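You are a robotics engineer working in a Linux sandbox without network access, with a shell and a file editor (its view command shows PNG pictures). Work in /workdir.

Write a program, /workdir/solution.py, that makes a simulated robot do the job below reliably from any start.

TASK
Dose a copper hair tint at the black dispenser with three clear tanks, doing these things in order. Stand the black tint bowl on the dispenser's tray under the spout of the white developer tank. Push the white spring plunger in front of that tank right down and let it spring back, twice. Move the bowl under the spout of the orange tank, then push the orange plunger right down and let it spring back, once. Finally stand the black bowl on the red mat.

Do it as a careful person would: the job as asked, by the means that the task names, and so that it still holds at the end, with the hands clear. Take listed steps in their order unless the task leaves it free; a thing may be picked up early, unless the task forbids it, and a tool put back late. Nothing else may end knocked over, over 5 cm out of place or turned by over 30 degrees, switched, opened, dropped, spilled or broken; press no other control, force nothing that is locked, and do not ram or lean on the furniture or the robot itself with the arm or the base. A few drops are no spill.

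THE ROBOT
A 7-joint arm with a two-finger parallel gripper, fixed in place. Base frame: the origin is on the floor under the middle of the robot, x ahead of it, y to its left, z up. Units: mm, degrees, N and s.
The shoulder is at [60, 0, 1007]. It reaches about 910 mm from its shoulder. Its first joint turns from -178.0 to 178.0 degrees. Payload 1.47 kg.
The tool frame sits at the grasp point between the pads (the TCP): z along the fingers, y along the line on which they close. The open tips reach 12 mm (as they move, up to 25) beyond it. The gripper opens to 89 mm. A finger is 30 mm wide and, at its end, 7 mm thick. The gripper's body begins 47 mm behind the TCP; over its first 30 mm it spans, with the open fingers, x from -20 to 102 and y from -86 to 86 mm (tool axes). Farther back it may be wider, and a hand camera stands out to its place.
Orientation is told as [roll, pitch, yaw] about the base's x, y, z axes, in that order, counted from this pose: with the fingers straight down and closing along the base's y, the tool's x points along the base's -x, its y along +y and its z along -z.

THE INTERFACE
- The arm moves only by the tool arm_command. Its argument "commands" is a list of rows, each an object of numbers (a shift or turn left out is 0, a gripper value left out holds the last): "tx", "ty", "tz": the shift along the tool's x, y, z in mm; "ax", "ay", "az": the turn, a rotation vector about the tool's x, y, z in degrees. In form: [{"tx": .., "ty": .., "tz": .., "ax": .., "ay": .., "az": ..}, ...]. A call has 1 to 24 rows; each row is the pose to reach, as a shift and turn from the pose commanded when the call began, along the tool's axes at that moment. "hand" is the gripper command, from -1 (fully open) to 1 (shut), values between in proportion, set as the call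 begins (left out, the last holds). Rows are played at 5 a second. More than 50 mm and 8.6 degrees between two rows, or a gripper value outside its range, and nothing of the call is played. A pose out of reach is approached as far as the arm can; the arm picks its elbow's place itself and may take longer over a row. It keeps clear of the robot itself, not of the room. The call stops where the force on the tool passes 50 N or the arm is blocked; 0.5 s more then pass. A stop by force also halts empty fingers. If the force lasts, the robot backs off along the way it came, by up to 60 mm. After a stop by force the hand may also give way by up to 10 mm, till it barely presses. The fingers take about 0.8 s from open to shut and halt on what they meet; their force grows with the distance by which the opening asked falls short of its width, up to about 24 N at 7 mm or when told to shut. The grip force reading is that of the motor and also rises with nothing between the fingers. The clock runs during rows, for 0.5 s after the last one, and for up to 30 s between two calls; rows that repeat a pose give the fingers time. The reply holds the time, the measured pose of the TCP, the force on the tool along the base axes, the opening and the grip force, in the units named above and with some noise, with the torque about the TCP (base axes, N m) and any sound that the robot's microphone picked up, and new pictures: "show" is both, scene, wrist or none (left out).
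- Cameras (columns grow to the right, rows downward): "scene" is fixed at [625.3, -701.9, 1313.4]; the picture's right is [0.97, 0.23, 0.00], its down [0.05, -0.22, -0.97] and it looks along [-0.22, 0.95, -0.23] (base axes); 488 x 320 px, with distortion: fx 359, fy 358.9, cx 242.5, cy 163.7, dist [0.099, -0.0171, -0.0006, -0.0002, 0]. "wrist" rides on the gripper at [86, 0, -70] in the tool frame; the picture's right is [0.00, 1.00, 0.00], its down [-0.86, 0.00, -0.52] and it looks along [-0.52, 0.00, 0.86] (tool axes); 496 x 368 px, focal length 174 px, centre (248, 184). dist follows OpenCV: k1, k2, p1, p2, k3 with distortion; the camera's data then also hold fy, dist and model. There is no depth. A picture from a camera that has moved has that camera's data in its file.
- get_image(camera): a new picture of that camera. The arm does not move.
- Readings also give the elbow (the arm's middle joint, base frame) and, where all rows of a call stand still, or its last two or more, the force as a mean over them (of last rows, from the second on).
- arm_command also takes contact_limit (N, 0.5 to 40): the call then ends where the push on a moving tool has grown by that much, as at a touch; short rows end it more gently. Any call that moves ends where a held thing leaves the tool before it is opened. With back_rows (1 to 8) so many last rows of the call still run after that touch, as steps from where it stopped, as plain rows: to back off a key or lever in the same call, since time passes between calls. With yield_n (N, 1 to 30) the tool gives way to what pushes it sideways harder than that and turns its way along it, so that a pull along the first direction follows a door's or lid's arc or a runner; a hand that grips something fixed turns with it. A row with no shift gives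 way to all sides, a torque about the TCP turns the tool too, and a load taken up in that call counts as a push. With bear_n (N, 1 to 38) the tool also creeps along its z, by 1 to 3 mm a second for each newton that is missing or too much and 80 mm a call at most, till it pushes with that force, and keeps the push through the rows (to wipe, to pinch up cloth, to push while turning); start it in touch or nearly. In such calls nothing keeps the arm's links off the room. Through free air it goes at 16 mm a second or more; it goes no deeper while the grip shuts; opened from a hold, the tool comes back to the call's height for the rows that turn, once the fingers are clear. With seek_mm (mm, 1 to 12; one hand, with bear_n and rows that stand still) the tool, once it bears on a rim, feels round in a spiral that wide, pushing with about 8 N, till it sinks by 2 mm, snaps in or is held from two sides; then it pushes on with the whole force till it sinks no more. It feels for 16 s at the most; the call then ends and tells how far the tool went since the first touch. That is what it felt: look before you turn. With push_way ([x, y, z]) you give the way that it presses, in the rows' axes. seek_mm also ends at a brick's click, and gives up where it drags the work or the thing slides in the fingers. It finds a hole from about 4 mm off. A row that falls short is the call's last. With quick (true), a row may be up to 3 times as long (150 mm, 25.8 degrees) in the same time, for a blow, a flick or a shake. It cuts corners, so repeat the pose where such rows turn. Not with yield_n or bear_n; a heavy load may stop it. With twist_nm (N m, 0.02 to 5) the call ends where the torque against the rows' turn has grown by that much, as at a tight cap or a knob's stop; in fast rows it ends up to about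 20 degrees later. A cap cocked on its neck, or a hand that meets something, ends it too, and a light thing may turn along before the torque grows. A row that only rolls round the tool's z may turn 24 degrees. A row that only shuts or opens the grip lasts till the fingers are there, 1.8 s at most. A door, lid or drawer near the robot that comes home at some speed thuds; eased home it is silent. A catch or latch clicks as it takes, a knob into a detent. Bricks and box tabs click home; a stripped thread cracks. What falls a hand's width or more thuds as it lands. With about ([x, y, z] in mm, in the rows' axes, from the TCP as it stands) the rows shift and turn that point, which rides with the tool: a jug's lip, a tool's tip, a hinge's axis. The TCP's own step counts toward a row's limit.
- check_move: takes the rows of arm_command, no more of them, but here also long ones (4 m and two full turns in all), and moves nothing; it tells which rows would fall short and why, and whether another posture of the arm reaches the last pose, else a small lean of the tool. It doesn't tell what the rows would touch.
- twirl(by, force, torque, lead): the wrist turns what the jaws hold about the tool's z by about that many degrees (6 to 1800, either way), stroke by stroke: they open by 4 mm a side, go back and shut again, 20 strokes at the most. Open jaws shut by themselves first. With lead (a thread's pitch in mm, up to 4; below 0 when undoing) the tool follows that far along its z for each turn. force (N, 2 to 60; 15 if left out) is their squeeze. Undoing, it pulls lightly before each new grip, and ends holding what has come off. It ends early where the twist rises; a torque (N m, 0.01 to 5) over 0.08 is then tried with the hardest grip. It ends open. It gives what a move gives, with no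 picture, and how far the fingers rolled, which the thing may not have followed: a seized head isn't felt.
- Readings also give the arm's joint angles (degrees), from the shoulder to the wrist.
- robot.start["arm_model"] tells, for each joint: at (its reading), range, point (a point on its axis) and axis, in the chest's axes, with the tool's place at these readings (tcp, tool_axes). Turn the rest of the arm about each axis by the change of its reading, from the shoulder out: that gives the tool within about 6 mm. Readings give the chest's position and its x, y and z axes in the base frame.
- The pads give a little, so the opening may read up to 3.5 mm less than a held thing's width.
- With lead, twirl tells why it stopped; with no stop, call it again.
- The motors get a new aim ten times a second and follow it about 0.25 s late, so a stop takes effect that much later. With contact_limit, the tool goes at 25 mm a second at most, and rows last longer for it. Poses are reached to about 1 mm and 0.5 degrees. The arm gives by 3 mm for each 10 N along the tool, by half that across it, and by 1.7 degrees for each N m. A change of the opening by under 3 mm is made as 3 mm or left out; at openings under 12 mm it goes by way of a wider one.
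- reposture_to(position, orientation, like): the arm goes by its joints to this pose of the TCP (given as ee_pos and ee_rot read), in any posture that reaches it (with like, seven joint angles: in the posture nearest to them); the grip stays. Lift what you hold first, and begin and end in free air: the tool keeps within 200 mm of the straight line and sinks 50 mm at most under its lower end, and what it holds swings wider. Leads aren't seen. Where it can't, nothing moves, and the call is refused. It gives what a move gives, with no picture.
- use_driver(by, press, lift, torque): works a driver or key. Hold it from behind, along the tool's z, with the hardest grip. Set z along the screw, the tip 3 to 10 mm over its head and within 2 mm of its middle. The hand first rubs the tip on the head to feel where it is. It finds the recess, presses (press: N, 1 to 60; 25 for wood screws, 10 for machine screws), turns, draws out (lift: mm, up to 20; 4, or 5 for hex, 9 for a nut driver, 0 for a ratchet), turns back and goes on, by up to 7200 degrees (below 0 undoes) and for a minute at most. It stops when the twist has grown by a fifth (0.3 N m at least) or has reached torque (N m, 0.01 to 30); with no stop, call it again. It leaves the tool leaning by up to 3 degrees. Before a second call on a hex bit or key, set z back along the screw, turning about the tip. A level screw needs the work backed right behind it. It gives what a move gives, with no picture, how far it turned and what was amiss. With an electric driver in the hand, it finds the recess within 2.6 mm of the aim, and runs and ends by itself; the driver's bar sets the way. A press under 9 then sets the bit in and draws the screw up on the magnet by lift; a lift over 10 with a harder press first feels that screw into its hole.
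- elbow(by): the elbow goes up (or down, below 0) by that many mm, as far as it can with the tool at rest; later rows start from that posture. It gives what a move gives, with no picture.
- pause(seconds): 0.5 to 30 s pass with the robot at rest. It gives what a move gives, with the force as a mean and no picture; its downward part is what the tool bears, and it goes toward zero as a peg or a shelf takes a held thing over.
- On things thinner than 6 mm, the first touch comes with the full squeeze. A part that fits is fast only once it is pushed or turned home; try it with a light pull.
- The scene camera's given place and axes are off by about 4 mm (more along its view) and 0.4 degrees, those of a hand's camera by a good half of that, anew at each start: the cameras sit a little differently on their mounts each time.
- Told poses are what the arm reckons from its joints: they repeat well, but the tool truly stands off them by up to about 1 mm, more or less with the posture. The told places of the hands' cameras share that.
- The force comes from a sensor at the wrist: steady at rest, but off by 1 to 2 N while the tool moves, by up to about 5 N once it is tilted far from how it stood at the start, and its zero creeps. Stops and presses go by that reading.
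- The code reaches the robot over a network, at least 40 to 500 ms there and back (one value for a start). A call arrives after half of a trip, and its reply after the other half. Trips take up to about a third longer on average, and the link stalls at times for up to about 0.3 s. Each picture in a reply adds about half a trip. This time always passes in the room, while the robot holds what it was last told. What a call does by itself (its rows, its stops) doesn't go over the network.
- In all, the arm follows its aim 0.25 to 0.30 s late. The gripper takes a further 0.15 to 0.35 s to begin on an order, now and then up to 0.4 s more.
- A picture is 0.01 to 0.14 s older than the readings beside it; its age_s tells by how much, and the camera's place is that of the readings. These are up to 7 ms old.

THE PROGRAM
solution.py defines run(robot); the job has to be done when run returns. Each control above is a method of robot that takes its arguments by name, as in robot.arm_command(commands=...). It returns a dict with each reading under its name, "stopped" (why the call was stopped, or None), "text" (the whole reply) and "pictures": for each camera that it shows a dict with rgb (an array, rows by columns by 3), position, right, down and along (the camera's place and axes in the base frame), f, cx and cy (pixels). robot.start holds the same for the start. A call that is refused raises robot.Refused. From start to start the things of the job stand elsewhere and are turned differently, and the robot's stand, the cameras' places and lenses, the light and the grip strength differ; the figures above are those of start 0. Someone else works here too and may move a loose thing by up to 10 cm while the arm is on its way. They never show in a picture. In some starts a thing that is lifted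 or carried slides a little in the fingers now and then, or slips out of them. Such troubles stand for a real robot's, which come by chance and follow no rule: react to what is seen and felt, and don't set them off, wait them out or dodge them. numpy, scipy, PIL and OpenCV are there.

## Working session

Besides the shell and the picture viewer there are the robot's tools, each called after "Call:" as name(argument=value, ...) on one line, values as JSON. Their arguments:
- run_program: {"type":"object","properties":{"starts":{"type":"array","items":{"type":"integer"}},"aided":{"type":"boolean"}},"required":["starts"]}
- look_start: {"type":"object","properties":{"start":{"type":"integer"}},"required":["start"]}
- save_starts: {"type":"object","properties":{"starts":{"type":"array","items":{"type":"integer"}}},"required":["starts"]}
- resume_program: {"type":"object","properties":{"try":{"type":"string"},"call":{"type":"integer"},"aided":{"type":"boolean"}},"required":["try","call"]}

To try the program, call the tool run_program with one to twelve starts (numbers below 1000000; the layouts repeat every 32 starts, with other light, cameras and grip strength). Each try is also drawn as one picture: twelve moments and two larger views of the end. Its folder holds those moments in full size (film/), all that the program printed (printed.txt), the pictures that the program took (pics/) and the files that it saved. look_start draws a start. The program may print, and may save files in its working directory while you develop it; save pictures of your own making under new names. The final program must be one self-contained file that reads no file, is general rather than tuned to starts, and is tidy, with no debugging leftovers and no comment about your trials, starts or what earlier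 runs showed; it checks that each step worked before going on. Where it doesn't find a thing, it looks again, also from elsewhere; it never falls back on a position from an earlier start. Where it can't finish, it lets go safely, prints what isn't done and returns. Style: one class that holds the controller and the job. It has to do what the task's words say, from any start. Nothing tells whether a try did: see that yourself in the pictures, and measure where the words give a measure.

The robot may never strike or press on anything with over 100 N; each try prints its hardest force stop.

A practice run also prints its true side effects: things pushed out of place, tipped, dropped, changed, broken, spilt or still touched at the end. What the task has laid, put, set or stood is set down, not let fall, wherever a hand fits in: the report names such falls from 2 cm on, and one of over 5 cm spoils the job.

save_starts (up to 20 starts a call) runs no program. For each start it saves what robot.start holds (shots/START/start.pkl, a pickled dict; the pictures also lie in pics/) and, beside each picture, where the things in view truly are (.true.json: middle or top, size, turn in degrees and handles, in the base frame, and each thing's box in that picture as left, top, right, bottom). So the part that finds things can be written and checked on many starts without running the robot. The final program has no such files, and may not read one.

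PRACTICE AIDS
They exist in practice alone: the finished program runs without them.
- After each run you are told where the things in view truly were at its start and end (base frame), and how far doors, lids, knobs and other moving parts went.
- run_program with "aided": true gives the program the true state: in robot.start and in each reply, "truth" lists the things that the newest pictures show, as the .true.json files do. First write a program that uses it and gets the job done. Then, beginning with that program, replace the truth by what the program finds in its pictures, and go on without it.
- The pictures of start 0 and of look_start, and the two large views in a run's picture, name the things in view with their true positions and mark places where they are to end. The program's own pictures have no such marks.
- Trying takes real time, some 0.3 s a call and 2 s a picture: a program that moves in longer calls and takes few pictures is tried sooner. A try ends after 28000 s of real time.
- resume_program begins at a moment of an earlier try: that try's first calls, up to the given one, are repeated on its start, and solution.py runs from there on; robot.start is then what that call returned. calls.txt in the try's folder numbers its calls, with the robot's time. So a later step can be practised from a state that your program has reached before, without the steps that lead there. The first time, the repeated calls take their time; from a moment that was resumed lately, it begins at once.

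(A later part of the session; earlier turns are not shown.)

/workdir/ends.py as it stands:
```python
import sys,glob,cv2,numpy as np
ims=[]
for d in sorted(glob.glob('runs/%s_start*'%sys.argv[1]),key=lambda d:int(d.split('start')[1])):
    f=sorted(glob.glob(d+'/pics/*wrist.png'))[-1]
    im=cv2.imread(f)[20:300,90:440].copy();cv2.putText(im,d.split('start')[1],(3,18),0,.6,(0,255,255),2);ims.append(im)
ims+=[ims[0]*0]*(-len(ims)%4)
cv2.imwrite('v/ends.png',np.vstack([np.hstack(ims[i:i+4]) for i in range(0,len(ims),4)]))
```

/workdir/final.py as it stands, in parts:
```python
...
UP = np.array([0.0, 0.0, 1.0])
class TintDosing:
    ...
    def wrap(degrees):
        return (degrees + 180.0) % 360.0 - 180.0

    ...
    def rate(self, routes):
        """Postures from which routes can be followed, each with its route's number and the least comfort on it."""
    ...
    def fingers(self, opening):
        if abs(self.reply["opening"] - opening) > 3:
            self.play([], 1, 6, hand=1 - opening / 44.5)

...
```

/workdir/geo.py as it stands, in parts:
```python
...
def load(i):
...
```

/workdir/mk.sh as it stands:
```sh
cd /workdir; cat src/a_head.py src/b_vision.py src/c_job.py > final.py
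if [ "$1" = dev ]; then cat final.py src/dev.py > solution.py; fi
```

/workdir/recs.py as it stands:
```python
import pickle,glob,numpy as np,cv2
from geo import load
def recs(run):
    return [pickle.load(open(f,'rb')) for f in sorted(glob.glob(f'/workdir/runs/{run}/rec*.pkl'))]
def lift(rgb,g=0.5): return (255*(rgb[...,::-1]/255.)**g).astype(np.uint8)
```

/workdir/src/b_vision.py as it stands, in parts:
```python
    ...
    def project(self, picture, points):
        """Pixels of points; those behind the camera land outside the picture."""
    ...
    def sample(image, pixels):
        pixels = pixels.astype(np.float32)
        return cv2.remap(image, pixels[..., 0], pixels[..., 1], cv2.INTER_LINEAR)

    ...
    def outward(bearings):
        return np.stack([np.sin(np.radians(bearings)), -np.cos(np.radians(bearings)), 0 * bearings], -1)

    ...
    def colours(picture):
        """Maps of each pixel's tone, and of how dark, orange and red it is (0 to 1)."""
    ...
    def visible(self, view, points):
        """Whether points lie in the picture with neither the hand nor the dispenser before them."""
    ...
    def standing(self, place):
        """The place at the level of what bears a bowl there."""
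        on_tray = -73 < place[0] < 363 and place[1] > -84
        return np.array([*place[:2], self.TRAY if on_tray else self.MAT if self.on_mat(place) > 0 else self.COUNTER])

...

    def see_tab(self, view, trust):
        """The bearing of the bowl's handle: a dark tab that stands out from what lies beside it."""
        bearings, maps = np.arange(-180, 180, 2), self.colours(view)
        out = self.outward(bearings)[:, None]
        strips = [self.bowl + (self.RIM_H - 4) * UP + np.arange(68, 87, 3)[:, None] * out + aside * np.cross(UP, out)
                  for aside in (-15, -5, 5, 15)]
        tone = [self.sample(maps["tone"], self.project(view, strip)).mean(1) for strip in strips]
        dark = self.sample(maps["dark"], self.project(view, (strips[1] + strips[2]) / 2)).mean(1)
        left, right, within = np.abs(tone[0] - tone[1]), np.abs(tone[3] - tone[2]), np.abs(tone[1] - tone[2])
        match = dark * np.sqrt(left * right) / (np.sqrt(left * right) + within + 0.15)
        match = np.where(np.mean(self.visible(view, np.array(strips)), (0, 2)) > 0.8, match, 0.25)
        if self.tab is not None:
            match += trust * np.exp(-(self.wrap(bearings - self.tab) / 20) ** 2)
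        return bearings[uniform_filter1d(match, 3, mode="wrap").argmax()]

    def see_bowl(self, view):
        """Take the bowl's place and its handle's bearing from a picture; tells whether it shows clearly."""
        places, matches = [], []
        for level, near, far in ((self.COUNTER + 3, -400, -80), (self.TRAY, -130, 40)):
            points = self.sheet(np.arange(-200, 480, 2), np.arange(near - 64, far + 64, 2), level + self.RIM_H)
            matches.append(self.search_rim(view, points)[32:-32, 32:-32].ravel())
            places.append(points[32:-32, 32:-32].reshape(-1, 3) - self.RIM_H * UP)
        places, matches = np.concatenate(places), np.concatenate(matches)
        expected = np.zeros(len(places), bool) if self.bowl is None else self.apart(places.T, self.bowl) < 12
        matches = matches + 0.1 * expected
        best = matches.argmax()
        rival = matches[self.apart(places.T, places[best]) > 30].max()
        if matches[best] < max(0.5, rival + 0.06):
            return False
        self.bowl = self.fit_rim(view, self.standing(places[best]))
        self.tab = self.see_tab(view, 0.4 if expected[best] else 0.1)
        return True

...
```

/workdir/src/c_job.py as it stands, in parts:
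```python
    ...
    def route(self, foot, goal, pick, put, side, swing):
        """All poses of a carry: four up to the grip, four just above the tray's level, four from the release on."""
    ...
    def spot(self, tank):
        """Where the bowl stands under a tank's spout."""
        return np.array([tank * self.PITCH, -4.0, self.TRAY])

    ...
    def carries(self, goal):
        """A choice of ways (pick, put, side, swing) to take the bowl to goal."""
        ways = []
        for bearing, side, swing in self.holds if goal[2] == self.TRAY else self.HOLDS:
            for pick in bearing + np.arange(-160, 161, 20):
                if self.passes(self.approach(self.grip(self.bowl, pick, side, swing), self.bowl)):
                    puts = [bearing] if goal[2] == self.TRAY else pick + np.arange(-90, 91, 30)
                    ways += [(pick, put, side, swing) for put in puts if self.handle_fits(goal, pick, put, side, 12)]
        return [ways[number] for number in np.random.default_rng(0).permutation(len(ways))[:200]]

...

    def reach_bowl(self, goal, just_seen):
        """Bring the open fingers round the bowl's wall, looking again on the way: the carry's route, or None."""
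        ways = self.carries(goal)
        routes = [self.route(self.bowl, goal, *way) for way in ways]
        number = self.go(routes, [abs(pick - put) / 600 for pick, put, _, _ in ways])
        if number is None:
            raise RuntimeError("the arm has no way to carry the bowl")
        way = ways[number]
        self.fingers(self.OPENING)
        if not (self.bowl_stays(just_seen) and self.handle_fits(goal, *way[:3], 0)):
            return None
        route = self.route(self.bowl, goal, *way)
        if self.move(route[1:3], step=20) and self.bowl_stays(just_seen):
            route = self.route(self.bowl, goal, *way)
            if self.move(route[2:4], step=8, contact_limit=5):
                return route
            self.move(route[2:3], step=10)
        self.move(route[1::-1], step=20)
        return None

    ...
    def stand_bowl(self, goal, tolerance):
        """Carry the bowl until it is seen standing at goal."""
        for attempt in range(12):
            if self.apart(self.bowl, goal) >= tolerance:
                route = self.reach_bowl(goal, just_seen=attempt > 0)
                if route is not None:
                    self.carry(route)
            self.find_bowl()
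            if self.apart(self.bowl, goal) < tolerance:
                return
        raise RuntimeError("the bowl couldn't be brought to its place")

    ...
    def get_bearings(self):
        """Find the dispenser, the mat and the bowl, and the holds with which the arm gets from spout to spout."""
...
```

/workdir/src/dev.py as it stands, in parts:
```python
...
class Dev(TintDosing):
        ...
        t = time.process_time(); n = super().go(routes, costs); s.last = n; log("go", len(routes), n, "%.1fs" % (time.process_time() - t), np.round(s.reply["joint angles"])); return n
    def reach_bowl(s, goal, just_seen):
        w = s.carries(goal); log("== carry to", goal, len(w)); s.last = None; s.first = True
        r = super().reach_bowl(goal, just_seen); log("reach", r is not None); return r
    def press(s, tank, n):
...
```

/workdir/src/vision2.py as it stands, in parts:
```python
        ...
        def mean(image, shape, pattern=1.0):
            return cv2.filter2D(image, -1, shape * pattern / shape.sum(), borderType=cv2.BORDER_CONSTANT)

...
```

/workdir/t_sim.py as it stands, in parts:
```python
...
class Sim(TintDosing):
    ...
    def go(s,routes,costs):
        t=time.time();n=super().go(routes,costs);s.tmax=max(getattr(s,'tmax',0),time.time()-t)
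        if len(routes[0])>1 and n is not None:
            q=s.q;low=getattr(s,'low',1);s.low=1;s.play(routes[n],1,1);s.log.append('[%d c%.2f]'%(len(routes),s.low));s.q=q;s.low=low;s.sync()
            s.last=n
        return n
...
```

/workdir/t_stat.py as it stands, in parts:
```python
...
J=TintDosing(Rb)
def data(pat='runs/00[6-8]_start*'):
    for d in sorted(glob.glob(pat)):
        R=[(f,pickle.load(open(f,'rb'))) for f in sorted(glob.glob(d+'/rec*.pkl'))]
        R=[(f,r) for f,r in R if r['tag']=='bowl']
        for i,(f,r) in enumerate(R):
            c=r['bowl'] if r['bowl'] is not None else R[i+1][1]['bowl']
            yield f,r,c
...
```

Call:
run_program(starts=[90,91,92,93,94,95], aided=true)

```text
start 90: the program ran to its end; ended at 365 s after 177 calls; force stops 0; side effects: none; picture: runs/009_start90/film.png
truly, at the start (base frame, mm): tint bowl middle [546.0, 23.0, 905.0], turned -83.0 degrees; tray under the cream developer spout top [757.0, -155.0, 892.0], turned -135.0 degrees; cream developer pump middle [757.0, -155.0, 1113.0], slid to -0.0 (shut 0.0, open 22.0); tray under the copper tint spout top [654.0, -258.0, 892.0], turned -135.0 degrees; copper tint pump middle [654.0, -258.0, 1113.0], slid to -0.0 (shut 0.0, open 22.0); heat mat middle [434.0, -144.0, 883.0], turned -135.0 degrees
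truly, at the end (base frame, mm): tint bowl middle [419.0, -150.0, 912.0], turned -147.0 degrees; tray under the cream developer spout top [757.0, -155.0, 892.0], turned -135.0 degrees; cream developer pump middle [757.0, -155.0, 1113.0], slid to -0.0 (shut 0.0, open 22.0); tray under the copper tint spout top [654.0, -258.0, 892.0], turned -135.0 degrees; copper tint pump middle [654.0, -258.0, 1113.0], slid to -0.0 (shut 0.0, open 22.0); heat mat middle [434.0, -144.0, 883.0], turned -135.0 degrees; brown tint pump middle [552.0, -361.0, 1113.0], slid to -0.0 (shut 0.0, open 22.0); tint dispenser middle [679.0, -283.0, 1072.0], turned -135.0 degrees
truly, parts that move: cream developer pump slides from 0 (shut) to 22 (open) mm: -0 at the start, -0 to 22 on the way, -0 at the end; copper tint pump slides from 0 (shut) to 22 (open) mm: -0 at the start, -0 to 22 on the way, -0 at the end; brown tint pump slides from 0 (shut) to 22 (open) mm: -0 at the start, -0 to -0 on the way, -0 at the end; tinting chest first drawer slides from 0 (shut) to 376 (open) mm: 0 at the start, 0 to 0 on the way, 0 at the end; tint mixer head slides from 0 (shut) to 105 (open) mm: -0 at the start, -0 to -0 on the way, -0 at the end; tint mixer paddle turns from 0 (shut) to 360 (open) degrees: -0 at the start, -0 to -0 on the way, -0 at the end; tinting chest second drawer slides from 0 (shut) to 376 (open) mm: 0 at the start, 0 to 0 on the way, 0 at the end; tint mixer start button slides from 0 (shut) to 2 (open) mm: -0 at the start, -0 to -0 on the way, -0 at the end
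plan 0 {'drop1': (7, 0.25), 'press1': (60, -10)}
The tint is dosed and the bowl stands on the mat.
clock 364.6 calls 177 left {}

start 91: the program ran to its end; ended at 319 s after 132 calls; force stops 0; side effects: none; picture: runs/009_start91/film.png
truly, at the start (base frame, mm): tint bowl middle [421.0, -269.0, 905.0], turned 123.0 degrees; tray under the cream developer spout top [645.0, -275.0, 892.0], turned -90.0 degrees; cream developer pump middle [645.0, -275.0, 1113.0], slid to -0.0 (shut 0.0, open 22.0); tray under the copper tint spout top [645.0, -420.0, 892.0], turned -90.0 degrees; copper tint pump middle [645.0, -420.0, 1113.0], slid to -0.0 (shut 0.0, open 22.0); heat mat middle [409.0, -495.0, 883.0], turned -90.0 degrees
truly, at the end (base frame, mm): tint bowl middle [420.0, -469.0, 912.0], turned 73.0 degrees; tray under the cream developer spout top [645.0, -275.0, 892.0], turned -90.0 degrees; cream developer pump middle [645.0, -275.0, 1113.0], slid to -0.0 (shut 0.0, open 22.0); tray under the copper tint spout top [645.0, -420.0, 892.0], turned -90.0 degrees; copper tint pump middle [645.0, -420.0, 1113.0], slid to -0.0 (shut 0.0, open 22.0); heat mat middle [409.0, -495.0, 883.0], turned -90.0 degrees; brown tint pump middle [645.0, -565.0, 1113.0], slid to -0.0 (shut 0.0, open 22.0); tint dispenser middle [680.0, -420.0, 1072.0], turned -90.0 degrees
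truly, parts that move: cream developer pump slides from 0 (shut) to 22 (open) mm: -0 at the start, -0 to 22 on the way, -0 at the end; copper tint pump slides from 0 (shut) to 22 (open) mm: -0 at the start, -0 to 22 on the way, -0 at the end; brown tint pump slides from 0 (shut) to 22 (open) mm: -0 at the start, -0 to -0 on the way, -0 at the end; tint mixer paddle turns from 0 (shut) to 360 (open) degrees: -0 at the start, -0 to -0 on the way, -0 at the end; tint mixer head slides from 0 (shut) to 105 (open) mm: -0 at the start, -0 to -0 on the way, -0 at the end; tint mixer start button slides from 0 (shut) to 2 (open) mm: -0 at the start, -0 to -0 on the way, -0 at the end
plan 1 {'drop1': (7, 0.4), 'pre2': (-20, -90)}
The tint is dosed and the bowl stands on the mat.
clock 318.5 calls 132 left {}

start 92: the program ran to its end; ended at 367 s after 175 calls; force stops 0; side effects: none; picture: runs/009_start92/film.png
truly, at the start (base frame, mm): tint bowl middle [534.0, 34.0, 905.0], turned -52.0 degrees; tray under the cream developer spout top [757.0, -155.0, 892.0], turned -135.0 degrees; cream developer pump middle [757.0, -155.0, 1113.0], slid to -0.0 (shut 0.0, open 22.0); tray under the copper tint spout top [654.0, -258.0, 892.0], turned -135.0 degrees; copper tint pump middle [654.0, -258.0, 1113.0], slid to -0.0 (shut 0.0, open 22.0); heat mat middle [434.0, -144.0, 883.0], turned -135.0 degrees; brown tint pump middle [552.0, -361.0, 1113.0], slid to -0.0 (shut 0.0, open 22.0); tint brush middle [247.0, -219.0, 884.0], turned -132.0 degrees; test strand tile middle [311.0, -283.0, 883.0], turned -135.0 degrees; tint mixer head middle [412.0, -511.0, 1040.0], slid to -0.0 (shut 0.0, open 105.0)
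truly, at the end (base frame, mm): tint bowl middle [421.0, -149.0, 912.0], turned -148.0 degrees; tray under the cream developer spout top [757.0, -155.0, 892.0], turned -135.0 degrees; cream developer pump middle [757.0, -155.0, 1113.0], slid to -0.0 (shut 0.0, open 22.0); tray under the copper tint spout top [654.0, -258.0, 892.0], turned -135.0 degrees; copper tint pump middle [654.0, -258.0, 1113.0], slid to -0.0 (shut 0.0, open 22.0); heat mat middle [434.0, -144.0, 883.0], turned -135.0 degrees; brown tint pump middle [552.0, -361.0, 1113.0], slid to -0.0 (shut 0.0, open 22.0); tint dispenser middle [679.0, -283.0, 1072.0], turned -135.0 degrees
truly, parts that move: cream developer pump slides from 0 (shut) to 22 (open) mm: -0 at the start, -0 to 22 on the way, -0 at the end; copper tint pump slides from 0 (shut) to 22 (open) mm: -0 at the start, -0 to 22 on the way, -0 at the end; brown tint pump slides from 0 (shut) to 22 (open) mm: -0 at the start, -0 to -0 on the way, -0 at the end; tint mixer head slides from 0 (shut) to 105 (open) mm: -0 at the start, -0 to -0 on the way, -0 at the end; tint mixer paddle turns from 0 (shut) to 360 (open) degrees: -0 at the start, -0 to -0 on the way, -0 at the end; tinting chest first drawer slides from 0 (shut) to 376 (open) mm: 0 at the start, 0 to 0 on the way, 0 at the end; tinting chest second drawer slides from 0 (shut) to 376 (open) mm: 0 at the start, 0 to 0 on the way, 0 at the end; tint mixer start button slides from 0 (shut) to 2 (open) mm: -0 at the start, -0 to -0 on the way, -0 at the end
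plan 2 {'press0': (10, -95), 'drop5': (6, 0.3)}
The tint is dosed and the bowl stands on the mat.
clock 367.1 calls 175 left {}

start 93: the program ran to its end; ended at 289 s after 136 calls; force stops 0; side effects: none; picture: runs/009_start93/film.png
truly, at the start (base frame, mm): tint bowl middle [244.0, -304.0, 905.0], turned 63.0 degrees; tray under the cream developer spout top [275.0, -595.0, 892.0], turned 180.0 degrees; cream developer pump middle [275.0, -595.0, 1113.0], slid to -0.0 (shut 0.0, open 22.0); tray under the copper tint spout top [130.0, -595.0, 892.0], turned 180.0 degrees; copper tint pump middle [130.0, -595.0, 1113.0], slid to -0.0 (shut 0.0, open 22.0); heat mat middle [55.0, -359.0, 883.0], turned 180.0 degrees
truly, at the end (base frame, mm): tint bowl middle [69.0, -364.0, 912.0], turned -34.0 degrees; tray under the cream developer spout top [275.0, -595.0, 892.0], turned 180.0 degrees; cream developer pump middle [275.0, -595.0, 1113.0], slid to -0.0 (shut 0.0, open 22.0); tray under the copper tint spout top [130.0, -595.0, 892.0], turned 180.0 degrees; copper tint pump middle [130.0, -595.0, 1113.0], slid to -0.0 (shut 0.0, open 22.0); heat mat middle [55.0, -359.0, 883.0], turned -180.0 degrees; brown tint pump middle [-15.0, -595.0, 1113.0], slid to -0.0 (shut 0.0, open 22.0); tint dispenser middle [130.0, -630.0, 1072.0], turned 180.0 degrees
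truly, parts that move: cream developer pump slides from 0 (shut) to 22 (open) mm: -0 at the start, -0 to 22 on the way, -0 at the end; copper tint pump slides from 0 (shut) to 22 (open) mm: -0 at the start, -0 to 22 on the way, -0 at the end; brown tint pump slides from 0 (shut) to 22 (open) mm: -0 at the start, -0 to -0 on the way, -0 at the end; tinting chest first drawer slides from 0 (shut) to 376 (open) mm: 0 at the start, 0 to 0 on the way, 0 at the end; tint mixer paddle turns from 0 (shut) to 360 (open) degrees: -0 at the start, -0 to -0 on the way, -0 at the end; tint mixer head slides from 0 (shut) to 105 (open) mm: -0 at the start, -0 to -0 on the way, -0 at the end; tinting chest second drawer slides from 0 (shut) to 376 (open) mm: 0 at the start, 0 to 0 on the way, 0 at the end; tint mixer start button slides from 0 (shut) to 2 (open) mm: -0 at the start, -0 to -0 on the way, -0 at the end
plan 3 {'pre0': (85, 20), 'pre1': (70, 10), 'drop6': (6, 0.25)}
The tint is dosed and the bowl stands on the mat.
clock 289.3 calls 136 left {'drop6': (6, 0.25)}

start 94: the program ran to its end; ended at 367 s after 176 calls; force stops 0; side effects: none; picture: runs/009_start94/film.png
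truly, at the start (base frame, mm): tint bowl middle [538.0, 17.0, 905.0], turned 67.0 degrees; tray under the cream developer spout top [757.0, -155.0, 892.0], turned -135.0 degrees; cream developer pump middle [757.0, -155.0, 1113.0], slid to -0.0 (shut 0.0, open 22.0); tray under the copper tint spout top [654.0, -258.0, 892.0], turned -135.0 degrees; copper tint pump middle [654.0, -258.0, 1113.0], slid to -0.0 (shut 0.0, open 22.0); heat mat middle [434.0, -144.0, 883.0], turned -135.0 degrees; brown tint pump middle [552.0, -361.0, 1113.0], slid to -0.0 (shut 0.0, open 22.0); tint brush middle [247.0, -219.0, 884.0], turned -132.0 degrees; test strand tile middle [311.0, -283.0, 883.0], turned -135.0 degrees; tint mixer head middle [412.0, -511.0, 1040.0], slid to -0.0 (shut 0.0, open 105.0)
truly, at the end (base frame, mm): tint bowl middle [449.0, -144.0, 912.0], turned -8.0 degrees; tray under the cream developer spout top [757.0, -155.0, 892.0], turned -135.0 degrees; cream developer pump middle [757.0, -155.0, 1113.0], slid to -0.0 (shut 0.0, open 22.0); tray under the copper tint spout top [654.0, -258.0, 892.0], turned -135.0 degrees; copper tint pump middle [654.0, -258.0, 1113.0], slid to -0.0 (shut 0.0, open 22.0); heat mat middle [434.0, -144.0, 883.0], turned -135.0 degrees; brown tint pump middle [552.0, -361.0, 1113.0], slid to -0.0 (shut 0.0, open 22.0); tint dispenser middle [679.0, -283.0, 1072.0], turned -135.0 degrees
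truly, parts that move: cream developer pump slides from 0 (shut) to 22 (open) mm: -0 at the start, -0 to 22 on the way, -0 at the end; copper tint pump slides from 0 (shut) to 22 (open) mm: -0 at the start, -0 to 22 on the way, -0 at the end; brown tint pump slides from 0 (shut) to 22 (open) mm: -0 at the start, -0 to -0 on the way, -0 at the end; tint mixer head slides from 0 (shut) to 105 (open) mm: -0 at the start, -0 to -0 on the way, -0 at the end; tint mixer paddle turns from 0 (shut) to 360 (open) degrees: -0 at the start, -0 to -0 on the way, -0 at the end; tinting chest first drawer slides from 0 (shut) to 376 (open) mm: 0 at the start, 0 to 0 on the way, 0 at the end; tinting chest second drawer slides from 0 (shut) to 376 (open) mm: 0 at the start, 0 to 0 on the way, 0 at the end; tint mixer start button slides from 0 (shut) to 2 (open) mm: -0 at the start, -0 to -0 on the way, -0 at the end
plan 4 {'pre0': (-30, -60), 'press0': (-25, 20), 'pre2': (95, 0)}
The tint is dosed and the bowl stands on the mat.
clock 366.9 calls 176 left {}

start 95: the program ran to its end; ended at 343 s after 158 calls; force stops 0; side effects: none; picture: runs/009_start95/film.png
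truly, at the start (base frame, mm): tint bowl middle [321.0, -453.0, 905.0], turned -47.0 degrees; tray under the cream developer spout top [595.0, -425.0, 892.0], turned -90.0 degrees; cream developer pump middle [595.0, -425.0, 1113.0], slid to -0.0 (shut 0.0, open 22.0); tray under the copper tint spout top [595.0, -570.0, 892.0], turned -90.0 degrees; copper tint pump middle [595.0, -570.0, 1113.0], slid to -0.0 (shut 0.0, open 22.0); heat mat middle [359.0, -645.0, 883.0], turned -90.0 degrees
truly, at the end (base frame, mm): tint bowl middle [362.0, -662.0, 912.0], turned -76.0 degrees; tray under the cream developer spout top [595.0, -425.0, 892.0], turned -90.0 degrees; cream developer pump middle [595.0, -425.0, 1113.0], slid to -0.0 (shut 0.0, open 22.0); tray under the copper tint spout top [595.0, -570.0, 892.0], turned -90.0 degrees; copper tint pump middle [595.0, -570.0, 1113.0], slid to -0.0 (shut 0.0, open 22.0); heat mat middle [359.0, -645.0, 883.0], turned -90.0 degrees; brown tint pump middle [595.0, -715.0, 1113.0], slid to -0.0 (shut 0.0, open 22.0); tint dispenser middle [630.0, -570.0, 1072.0], turned -90.0 degrees; test strand tile middle [370.0, -830.0, 883.0], turned -90.0 degrees
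truly, parts that move: cream developer pump slides from 0 (shut) to 22 (open) mm: -0 at the start, -0 to 22 on the way, -0 at the end; copper tint pump slides from 0 (shut) to 22 (open) mm: -0 at the start, -0 to 22 on the way, -0 at the end; brown tint pump slides from 0 (shut) to 22 (open) mm: -0 at the start, -0 to -0 on the way, -0 at the end; tinting chest first drawer slides from 0 (shut) to 376 (open) mm: 0 at the start, 0 to 0 on the way, 0 at the end; tinting chest second drawer slides from 0 (shut) to 376 (open) mm: 0 at the start, 0 to 0 on the way, 0 at the end; tint mixer paddle turns from 0 (shut) to 360 (open) degrees: -0 at the start, -0 to -0 on the way, -0 at the end; tint mixer head slides from 0 (shut) to 105 (open) mm: -0 at the start, -0 to -0 on the way, -0 at the end; tint mixer start button slides from 0 (shut) to 2 (open) mm: -0 at the start, -0 to -0 on the way, -0 at the end
plan 5 {'drop1': (7, 0.33), 'drop3': (6, 0.5), 'drop5': (6, 0.33)}
The tint is dosed and the bowl stands on the mat.
clock 343.2 calls 158 left {}
```

```bash
cd /workdir; ls runs | tail -7; python lg.py 009; python ends.py 009
```

```text
008_start89
009_start90
009_start91
009_start92
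009_start93
009_start94
009_start95
90 C moved(rec8 17mm 6deg) C moved(rec11 15mm 2deg) C P s s C C P moved(rec23 62mm 0deg) C P s C | min 0.60 clock 364.6 calls 177 left {}
91 C C P s s C P s C C moved(rec23 95mm 158deg) REACHFAIL C moved(rec27 13mm 168deg) | min 0.49 clock 318.5 calls 132 left {}
92 C C moved(rec11 13mm 2deg) P moved(rec12 103mm 2deg) C moved(rec17 18mm 28deg) C P s s C moved(rec23 5mm 4deg) moved(rec24 5mm 2deg) moved(rec25 5mm 4deg) C P s C | min 0.57 clock 367.1 calls 175 left {}
93 C moved(rec8 7mm 0deg) C moved(rec9 78mm 2deg) REACHFAIL C moved(rec12 5mm 2deg) <#32 stopped in row 3: the force on the tool changed by as much as was aske> REACHFAIL moved(rec13 11mm 0deg) C moved(rec16 5mm 4deg) P s s C C moved(rec22 67mm 0deg) REACHFAIL C P s C | min 0.52 clock 289.3 calls 136 left {'drop6': (6, 0.25)}
94 C C moved(rec9 65mm 2deg) REACHFAIL C C P moved(rec17 33mm 2deg) C P s s C moved(rec26 5mm 6deg) P s C C moved(rec34 97mm 0deg) REACHFAIL C | min 0.40 clock 366.9 calls 176 left {}
95 C moved(rec8 21mm 8deg) C moved(rec9 7mm 10deg) moved(rec11 22mm 8deg) C moved(rec13 52mm 0deg) REACHFAIL C C P s s C moved(rec25 6mm 4deg) C P s C | min 0.51 clock 343.2 calls 158 left {}
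```

View /workdir/v/ends.png

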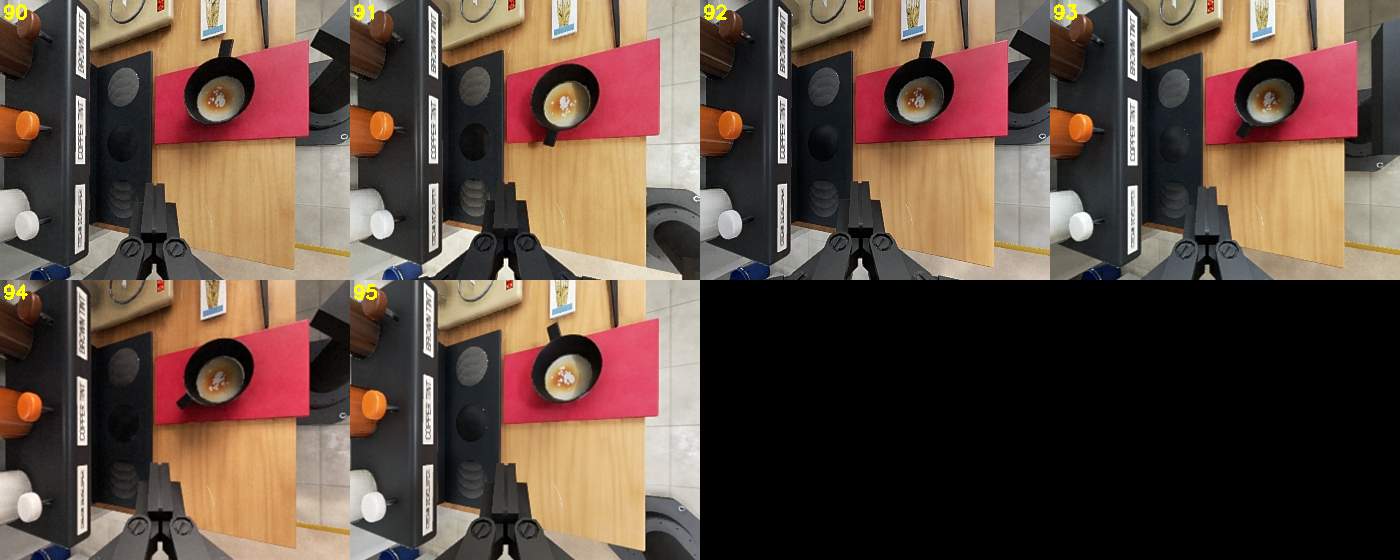

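```bash
cd /workdir; cat > t_truth.py <<'EOF'
import sys,glob,pickle,numpy as np
def tb(r):
    T=np.linalg.inv(r['station'])
    B=[x for x in r['truth'] or [] if x['name']=='tint bowl' and (T@np.r_[x['centre'],1])[0]<500]
    if not B: return None
    b=B[0];tab=b['yaw']+np.degrees(np.arctan2(T[1,0],T[0,0]))
    c=(T@np.r_[b['centre'],1])[:3]-15*np.array([np.cos(np.radians(tab)),np.sin(np.radians(tab)),0])
    return c,(tab+90+180)%360-180,b['tilt']
if __name__=='__main__':
  for d in sorted(glob.glob('runs/%s_start*'%sys.argv[1])):
    print(d);es=[]
    for f in sorted(glob.glob(d+'/rec*.pkl')):
        r=pickle.load(open(f,'rb'))
        if r['tag']!='bowl' or not r['ok'] or not tb(r): continue
        c,tab,tilt=tb(r);e=np.hypot(*(r['bowl']-c)[:2]);te=abs((r['tab']-tab+180)%360-180);es.append(e)
        if (e>6 or te>15 or tilt>3) and not f.endswith('004.pkl'): print('  ',f[-10:-4],'n',r['n'],'est',r['bowl'].round(),r['tab'],'true',c.round(),round(tab),'tilt',tilt)
    print('   median err %.1f'%np.median(es))
EOF
python t_truth.py 009; echo; sed -n '/FAULT drop (6, 0.5)/,/== press/p' runs/009_start95/log.txt | cut -c1-130 | head -24; grep -B4 -A4 "#32 " runs/009_start93/log.txt | cut -c1-150
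```

```text
runs/009_start90
   rec008 n 28 est [  -2. -119.  880.] 136 true [   0. -110.  915.] 143 tilt 11
   rec009 n 30 est [  -1. -118.  880.] 132 true [   0. -110.  915.] 143 tilt 11
   rec010 n 32 est [   1. -116.  880.] 134 true [   0. -110.  915.] 143 tilt 11
   median err 1.1
runs/009_start91
   rec009 n 27 est [  0. -81. 892.] -116 true [  4. -87. 917.] -117 tilt 0
   rec022 n 110 est [124. -97. 880.] -92 true [126. -97. 916.] -87 tilt 6
   rec023 n 112 est [124. -99. 880.] 86 true [126. -97. 916.] -87 tilt 6
   rec024 n 113 est [124. -99. 880.] 86 true [126. -97. 916.] -87 tilt 6
   rec025 n 115 est [122. -97. 880.] 84 true [126. -97. 916.] -87 tilt 6
   rec026 n 117 est [123. -96. 880.] 86 true [126. -97. 916.] -87 tilt 6
   median err 2.7
runs/009_start92
   rec011 n 41 est [  15. -113.  880.] 136 true [  16. -106.  916.] 132 tilt 12
   rec012 n 47 est [  16. -108.  880.] 132 true [  16. -106.  916.] 132 tilt 12
   rec015 n 61 est [  15. -112.  880.] 138 true [  16. -106.  916.] 132 tilt 12
   rec016 n 63 est [  16. -112.  880.] 142 true [  16. -106.  916.] 132 tilt 12
   median err 1.5
runs/009_start93
   rec008 n 24 est [ 116. -259.  880.] -26 true [ 118. -256.  909.] -30 tilt 7
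   rec009 n 26 est [ 112. -256.  880.] -28 true [ 118. -256.  909.] -30 tilt 7
   rec010 n 27 est [ 112. -256.  880.] -28 true [ 118. -256.  909.] -30 tilt 7
   rec011 n 29 est [ 115. -256.  880.] -30 true [ 118. -256.  909.] -30 tilt 7
   rec012 n 31 est [ 120. -257.  880.] -32 true [ 118. -256.  909.] -30 tilt 7
   rec013 n 35 est [ 109. -255.  880.] -32 true [ 113. -256.  909.] -33 tilt 6
   rec014 n 37 est [ 109. -255.  880.] -32 true [ 113. -256.  909.] -33 tilt 6
   rec015 n 39 est [ 113. -255.  880.] -34 true [ 113. -256.  909.] -33 tilt 6
   median err 1.2
runs/009_start94
   median err 2.6
runs/009_start95
   rec008 n 23 est [   0. -117.  880.] 106 true [   0. -105.  914.] 107 tilt 13
   rec009 n 25 est [   3. -110.  880.] 96 true [   0. -105.  914.] 107 tilt 13
   rec010 n 27 est [   3. -111.  880.] 96 true [   0. -105.  914.] 107 tilt 13
   median err 3.3

FAULT drop (6, 0.5)
   #50 t113 arm n6 {'hand': 1.0} -> [ 96.  -40.9 943.3] F[0.9 0.2 0.8] o8.4 
   #51 t114 arm n3  -> [ 96.3 -40.9 951. ] F[ 0.3  0.1 -0.6] o8.4 
   #52 t116 arm n7  -> [ 68.8 -75.  951.4] F[ 0.4 -0.3 -0.5] o8.0 
   #53 t119 arm n6 {'hand': 0.5056179775280899} -> [ 68.7 -74.7 951.5] F[ 0.1 -0.4 -0.2] o21.6 
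   #54 t121 arm n6 {'hand': 0.2359550561797753} -> [ 68.7 -74.7 951.5] F[ 0.  -0.4  0. ] o33.6 
   #55 t123 arm n5  -> [  36.7 -109.7  975.1] F[ 0.2 -0.2  0. ] o33.6 
   #56 t126 arm n9  -> [  -4.7 -211.1 1044.7] F[ 0.5 -0.3 -0.3] o33.6 
   #57 t126 arm n1 {'show': 'wrist'} -> [  -4.6 -210.8 1044.7] F[ 0.  -0.4 -0.3] o33.6 
bowl rec17 True ['0.21@[ -4. -82.]', '0.73@[ 36. -32.]'] [ 36.8 -32.5 892. ] 98 was [ 34.3 -29.1 892. ] 98.13660552131961
== carry to [  0.  -4. 892.] 8
   #58 t130 rep n0  -> [  10.2 -165.5 1109.8] F[ 0.  -0.4 -0.2] o33.6 
   #59 t132 rep n0  -> [ -50.  -186.5 1036.6] F[ 0.1 -0.5  0.1] o33.6 
go 8 6 0.2s [-31.  -3.   7. 140.  74. -38. -30.]
   #60 t133 arm n1 {'show': 'wrist'} -> [ -49.5 -186.7 1036.8] F[ 0.3 -0.8  0. ] o33.6 
bowl rec18 True ['0.17@[ 32. -82.]', '0.75@[ 38. -32.]'] [ 38.1 -33.2 892. ] 96 was [ 36.8 -32.5 892. ] 98
   #61 t136 arm n9  -> [   9.2 -108.5  966.2] F[ 0.4 -0.3 -0.1] o33.6 
   #62 t137 arm n1 {'show': 'wrist'} -> [   9.1 -108.7  966.5] F[ 0.2 -0.5 -0.2] o33.6 
bowl rec19 True ['0.20@[ 18. -86.]', '0.69@[ 38. -34.]'] [ 37.3 -34.4 892. ] 98 was [ 38.1 -33.2 892. ] 96
   #63 t141 arm n9 {'contact_limit': 5} -> [ 50.8 -90.9 942.9] F[ 0.1 -0.5  0. ] o33.6 
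reach True
   #64 t144 arm n6 {'hand': 1.0} -> [ 50.5 -90.4 943.9] F[ 1.9 -0.2  2.5] o7.2 
   #65 t145 arm n3  -> [ 51.4 -90.9 951.2] F[ 0.5 -0.3 -0.7] o7.2 
   #66 t147 arm n5  -> [ 13.4 -86.6 950.9] F[ 0.2 -0.6 -0.6] o6.8 
bowl rec11 True ['0.74@[ 118. -256.]', '0.38@[ 52. -44.]'] [ 114.8 -256.1  880. ] -30 was [ 112.4 -255.9  880. ] -28
   #30 t69 arm n7  -> [ 180.7 -296.9  963.7] F[ 0.   0.5 -0.1] o33.5 
   #31 t70 arm n1 {'show': 'wrist'} -> [ 180.8 -296.8  964. ] F[0.  0.4 0. ] o33.5 
bowl rec12 True ['0.76@[ 120. -256.]', '0.34@[ 60. -68.]'] [ 119.8 -256.9  880. ] -32 was [ 114.8 -256.1  880. ] -30
   #32 t72 arm n9 {'contact_limit': 5} -> [ 181.8 -298.4  960.8] F[-0.4  0.2  1.5] o33.5 stopped in row 3: the force on the tool changed by as much as
   #33 t73 arm n2  -> [ 186.2 -298.9  964. ] F[ 0.   0.2 -0.5] o33.5 
   #34 t75 arm n7  -> [ 237.7 -287.  1034.3] F[ 0.1  0.1 -0.3] o33.5 
reach False
   #35 t76 arm n1 {'show': 'wrist'} -> [ 237.6 -287.  1034.4] F[ 0.1  0.2 -0.2] o33.5 
```

```bash
cd /workdir; sed -n '/^bowl rec11/,/^bowl rec14/p' runs/009_start95/log.txt | cut -c1-150; python - <<'EOF'
import pickle,cv2,numpy as np
from t_truth import tb
from recs import lift
ims=[]
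for n in ('009_start95/rec011','009_start95/rec012','009_start95/rec013','009_start91/rec023','009_start91/rec025','009_start91/rec026'):
    r=pickle.load(open('runs/%s.pkl'%n,'rb'));c,t,ti=tb(r);print(n,c.round(),round(t),ti,'before',r['before'][1]);ims.append(lift(r['v']['rgb']))
cv2.imwrite('v/tab.png',np.vstack([np.hstack(ims[i:i+3]) for i in range(0,len(ims),3)]))
EOF
grep "^bowl" runs/009_start94/log.txt | grep -E "'0\.4[0-9]@[^']*'\]" | cut -c1-140
```

```text
bowl rec11 True ['0.18@[-18. -82.]', '0.68@[20.  8.]'] [ 19.7   7.6 892. ] 88 was [  0.5  -4.1 892. ] 95.94601388153266
== carry to [  0.  -4. 892.] 7
   #38 t88 rep n0  -> [ -20.2 -214.2  994.5] F[ 0.6 -0.2  0.5] o33.6 
   #39 t90 rep n0  -> [ -39.7 -164.4 1036.8] F[ 0.7 -0.6  0. ] o33.6 
go 7 3 0.1s [  2.  -8. -35. 146.  43. -30. -17.]
   #40 t91 arm n1 {'show': 'wrist'} -> [ -40.4 -165.  1037.1] F[ 0.1 -0.3  0.1] o33.6 
bowl rec12 True ['0.17@[   6. -100.]', '0.74@[20.  8.]'] [ 20.    7.5 892. ] 88 was [ 19.7   7.6 892. ] 88
   #41 t94 arm n9  -> [  8.5 -72.7 965.9] F[-0.1 -0.5  0.2] o33.6 
   #42 t95 arm n1 {'show': 'wrist'} -> [  8.6 -72.9 966.1] F[ 0.2 -0.4  0.3] o33.6 
bowl rec13 True ['0.18@[ 42. -94.]', '0.71@[72. 12.]'] [ 71.5   9.9 892. ] 88 was [ 20.    7.5 892. ] 88
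   #43 t98 arm n9  -> [ -41.  -165.8 1036.6] F[ 0.2 -0.6 -0.2] o33.6 
reach False
   #44 t99 arm n1 {'show': 'wrist'} -> [ -40.8 -165.7 1036.7] F[ 0.5 -0.7  0. ] o33.6 
bowl rec14 True ['0.17@[ 32. -88.]', '0.75@[72. 12.]'] [ 72.3  11.2 892. ] 88 was [ 71.5   9.9 892. ] 88
009_start95/rec011 [ 16.   5. 917.] 87 0 before 95.94601388153266
009_start95/rec012 [ 16.   5. 917.] 87 0 before 88
009_start95/rec013 [ 68.   9. 917.] 87 0 before 88
009_start91/rec023 [126. -97. 916.] -87 6 before -116
009_start91/rec025 [126. -97. 916.] -87 6 before 86
009_start91/rec026 [126. -97. 916.] -87 6 before 84
bowl rec26 True ['0.21@[266. -84.]', '0.45@[ 0. -2.]'] [  0.6  -3.2 892. ] -106 was [ -0.3  -8.6 892. ] -112
bowl rec30 True ['0.40@[ 176. -378.]', '0.40@[146.  -6.]'] [144.8  -4.9 892. ] -108 was [144.7  -2.5 892. ] -106
```

View /workdir/v/tab.png

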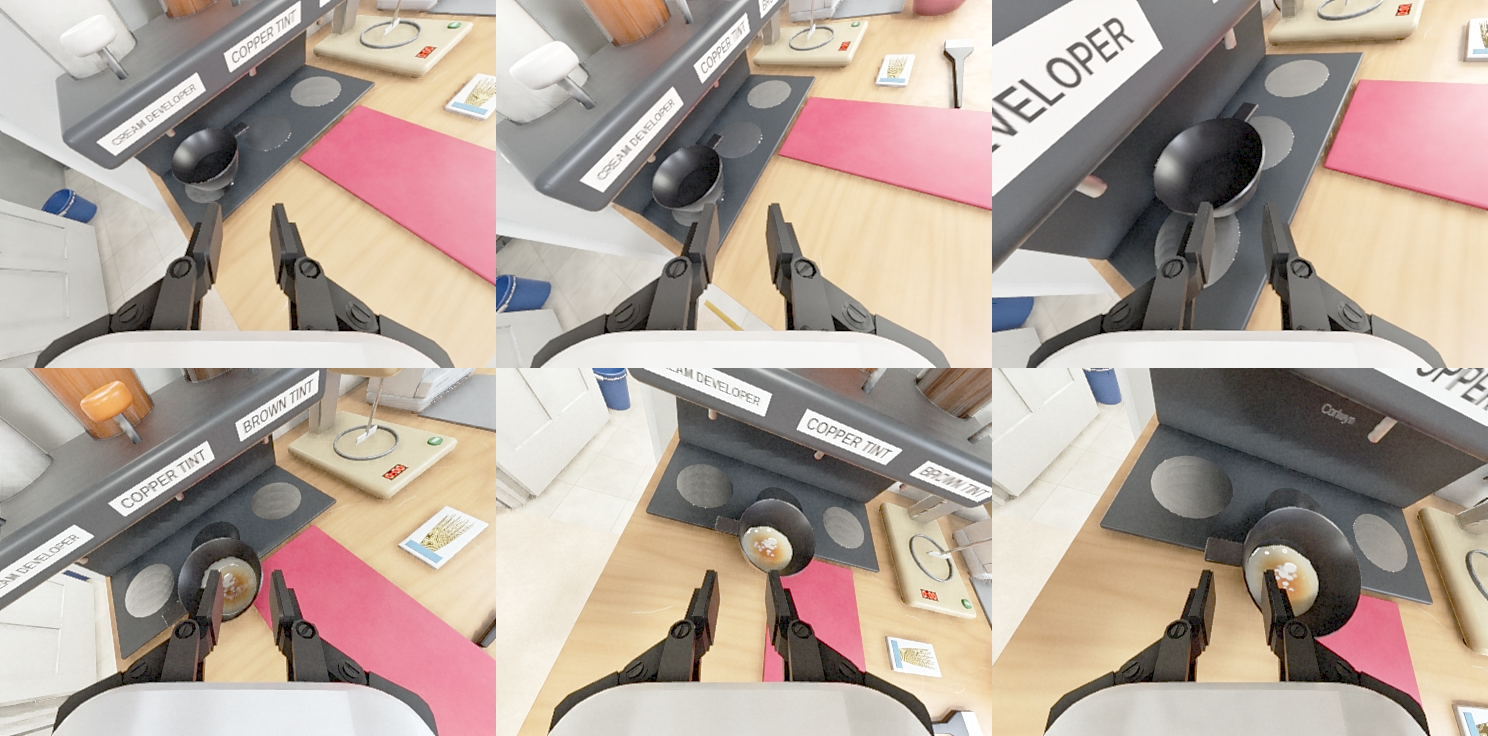

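```bash
cd /workdir; cat > t_tab3.py <<'EOF'
from t_stat import *
from t_truth import tb
from scipy.ndimage import uniform_filter1d
self=J
def prof(view,mode):
    bearings, maps = np.arange(-180, 180, 2), self.colours(view)
    out = self.outward(bearings)[:, None]
    strips = [self.bowl + (self.RIM_H - 4) * UP + np.arange(68, 87, 3)[:, None] * out + aside * np.cross(UP, out) for aside in (-15, -5, 5, 15)]
    tone = [self.sample(maps["tone"], self.project(view, strip)).mean(1) for strip in strips]
    dark = self.sample(maps["dark"], self.project(view, (strips[1] + strips[2]) / 2)).mean(1)
    left, right, within = np.abs(tone[0] - tone[1]), np.abs(tone[3] - tone[2]), np.abs(tone[1] - tone[2])
    c=np.sqrt(left*right) if mode==0 else np.minimum(left,right)
    match = dark * c / (c + within + 0.15)
    vis=np.mean(self.visible(view, np.array(strips)), (0, 2))>.8
    return bearings,uniform_filter1d(match*vis,3,mode='wrap'),vis
for mode in(0,1):
    T={};
    for f,r,c in data('runs/009_start*'):
        if not tb(r) or not r['ok']: continue
        J.station,J.trim,J.bowl=r['station'],r['trim'],r['bowl'];c,tab,tilt=tb(r)
        b,m,vis=prof(r['v'],mode);d=np.abs(J.wrap(b-tab))
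        T.setdefault(c[1]>-130,[]).append((m[d<12].max() if vis[d.argmin()] else np.nan,m[d>25].max()))
        if 'start91/rec023' in f: print('91:',T[True][-1])
    for k,v in T.items():
        v=np.array(v);print(mode,'tray' if k else 'off',len(v),'true',np.nanpercentile(v[:,0],[0,10,50,90]).round(2),'false',np.percentile(v[:,1],[50,90,97,100]).round(2))
EOF
python t_tab3.py
```

```text
91: (nan, np.float32(0.3015657))
0 off 49 true [0.03 0.63 0.7  0.73] false [0.   0.02 0.05 0.19]
0 tray 126 true [0.13 0.24 0.37 0.68] false [0.26 0.32 0.35 0.38]
91: (nan, np.float32(0.21077882))
1 off 49 true [0.02 0.57 0.69 0.72] false [0.   0.02 0.04 0.16]
1 tray 126 true [0.1  0.15 0.29 0.66] false [0.2  0.26 0.29 0.33]
```

```bash
cd /workdir; python - <<'EOF'
def rep(p,a,b):
    s=open(p).read();assert a in s,a;open(p,'w').write(s.replace(a,b))
V,C='src/b_vision.py','src/c_job.py'
rep(V,'''    def see_tab(self, view, trust):
        """The bearing of the bowl's handle: a dark tab that stands out from what lies beside it."""''','''    def see_tab(self, view):
        """The bearing of the bowl's handle, a dark tab; unless it stands out elsewhere, near the last bearing."""''')
rep(V,'''        left, right, within = np.abs(tone[0] - tone[1]), np.abs(tone[3] - tone[2]), np.abs(tone[1] - tone[2])
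        match = dark * np.sqrt(left * right) / (np.sqrt(left * right) + within + 0.15)
''','''        contrast = np.minimum(np.abs(tone[0] - tone[1]), np.abs(tone[3] - tone[2]))
        match = dark * contrast / (contrast + np.abs(tone[1] - tone[2]) + 0.15)
''')
rep(V,"> 0.8, match, 0.25)","> 0.8, match, 0.2)")
rep(V,"match += trust * np.exp","match += 0.3 * np.exp")
rep(V,"self.see_tab(view, 0.4 if expected[best] else 0.1)","self.see_tab(view)")
rep(C,"def reach_bowl(self, goal, just_seen):","def reach_bowl(self, goal, attempt):")
rep(C,'''        number = self.go(routes, [abs(pick - put) / 600 for pick, put, _, _ in ways])
''','''        variety = np.random.default_rng(attempt).random(len(ways)) * 0.05 * attempt
        number = self.go(routes, variety + [abs(pick - put) / 600 for pick, put, _, _ in ways])
''')
rep(C,"        way = ways[number]\n","        way, just_seen = ways[number], attempt > 0\n")
rep(C,"self.reach_bowl(goal, just_seen=attempt > 0)","self.reach_bowl(goal, attempt)")
EOF
sh mk.sh dev
cat > t_tray.py <<'EOF'
import sys,numpy as np
from t_sim import Sim,UP
rng=np.random.default_rng(int(sys.argv[3]));n=bad=0
for i in range(int(sys.argv[1]),int(sys.argv[2])):
    s=Sim(i);s.get_bearings()
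    for k in range(6):
        t=k%2
        while 1:
            d=rng.uniform(-100,100,2);p=s.spot(t)+[*d,0]
            if 30<np.hypot(*d)<100 and p[0]>-55 and p[1]<25: break
        s.bowl=s.standing(p);s.tab=rng.choice([-1,1])*rng.uniform(20,150)
        goal=[s.spot(1),np.array([220,-236,887.]),s.spot(0),s.spot(1)][k%4]
        ways=s.carries(goal);st,ow,w=s.rate([s.route(s.bowl,goal,*x) for x in ways]) if ways else (0,0,[])
        n+=1
        if not len(w) or w.max()<.1: bad+=1;print(i,s.bowl.round(),round(s.tab),goal,len(ways),len(w) and w.max().round(2),len(s.holds),flush=True)
print(bad,'of',n)
EOF
(timeout 570 python t_tray.py 0 16 1 > o1.txt & timeout 570 python t_tray.py 16 32 2 > o2.txt; wait); cat o1.txt o2.txt
```

```text
5 [180.  10. 892.] -41 [145.  -4. 892.] 0 0 3
7 [ 63.  22. 892.] -100 [ 220. -236.  887.] 0 0 7
8 [120.  21. 892.] -85 [ 220. -236.  887.] 14 0.04 9
13 [228.  22. 892.] 148 [ 220. -236.  887.] 0 0 7
4 of 96
17 [-32.   1. 892.] -33 [145.  -4. 892.] 13 0 5
24 [ 71.  18. 892.] 39 [145.  -4. 892.] 2 0.1 2
25 [192.  22. 892.] -21 [145.  -4. 892.] 0 0 6
31 [114.  -5. 892.] 52 [145.  -4. 892.] 0 0 3
4 of 96
```

```bash
cd /workdir; python - <<'EOF'
def rep(p,a,b):
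    s=open(p).read();assert a in s,a;open(p,'w').write(s.replace(a,b))
C='src/c_job.py'
rep(C,"bearing + np.arange(-160, 161, 20):","bearing + np.arange(-160, 161, 10):")
s=open(C).read();i=s.index("    def reach_bowl(");j=s.index("        self.fingers(self.OPENING)\n        if not (self.bowl_stays")
s=s[:i]+'''    def set_out(self, goal, attempt):
        """Go to the lookout of a carry to goal, or else to a free stop on the counter: its end and its way."""
        for end in (goal, self.standing([30.0, -220.0])):
            ways = self.carries(end)
            variety = np.random.default_rng(attempt).random(len(ways)) * 0.05 * attempt
            costs = variety + [abs(pick - put) / 600 for pick, put, _, _ in ways]
            number = self.go([self.route(self.bowl, end, *way) for way in ways], costs)
            if number is not None:
                return end, ways[number]
        raise RuntimeError("the arm has no way to carry the bowl")

    def reach_bowl(self, goal, attempt):
        """Bring the open fingers round the bowl's wall, looking again on the way: the carry's route, or None."""
        goal, way = self.set_out(goal, attempt)
        just_seen = attempt > 0
'''+s[j:]
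open(C,'w').write(s)
rep('t_tray.py','''        ways=s.carries(goal);st,ow,w=s.rate([s.route(s.bowl,goal,*x) for x in ways]) if ways else (0,0,[])
''','''        for g in (goal,np.array([30,-220,880.])):
            ways=s.carries(g);st,ow,w=s.rate([s.route(s.bowl,g,*x) for x in ways]) if ways else (0,0,[])
            if len(w): break
''')
EOF
sh mk.sh dev
(timeout 570 python t_tray.py 0 16 1 > o1.txt & timeout 570 python t_tray.py 16 32 2 > o2.txt; wait); cat o1.txt o2.txt
```

```text
7 [ 63.  22. 892.] -100 [ 220. -236.  887.] 0 0 7
8 [120.  21. 892.] -85 [ 220. -236.  887.] 42 0.05 9
13 [228.  22. 892.] 148 [ 220. -236.  887.] 0 0 7
3 of 96
24 [ 71.  18. 892.] 39 [145.  -4. 892.] 4 0.1 2
25 [192.  22. 892.] -21 [145.  -4. 892.] 0 0 6
2 of 96
```

```bash
cd /workdir; sed -i 's/def reach_bowl(s, goal, just_seen)/def reach_bowl(s, goal, attempt)/; s/super().reach_bowl(goal, just_seen)/super().reach_bowl(goal, attempt)/; s/w = s.carries(goal); log("== carry to", goal, len(w))/log("== carry to", goal)/' src/dev.py; sh mk.sh dev; grep -c "class Fault" solution.py; timeout 300 python t_sim.py 16 18
```

```text
0
16 8 T1:237 T1:216 T1:76 [104 c0.32] (117,27,1,62) T2:213 [120 c1.00] T1:234 [46 c1.00] (-30,-50,-1,62) T1:249 [120 c1.00] T1:82 T1:49 [200 c0.74] (42,42,1,55) T1:95 ok 4.4s
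17 5 T1:60 T1:209 T1:80 [61 c0.74] (-3,-33,-1,55) T1:80 [120 c0.30] T1:83 [23 c0.92] (-27,-27,-1,62) T1:116 [120 c1.00] T1:221 T1:52 [200 c0.84] (42,12,1,55) T1:21 ok 4.2s
```

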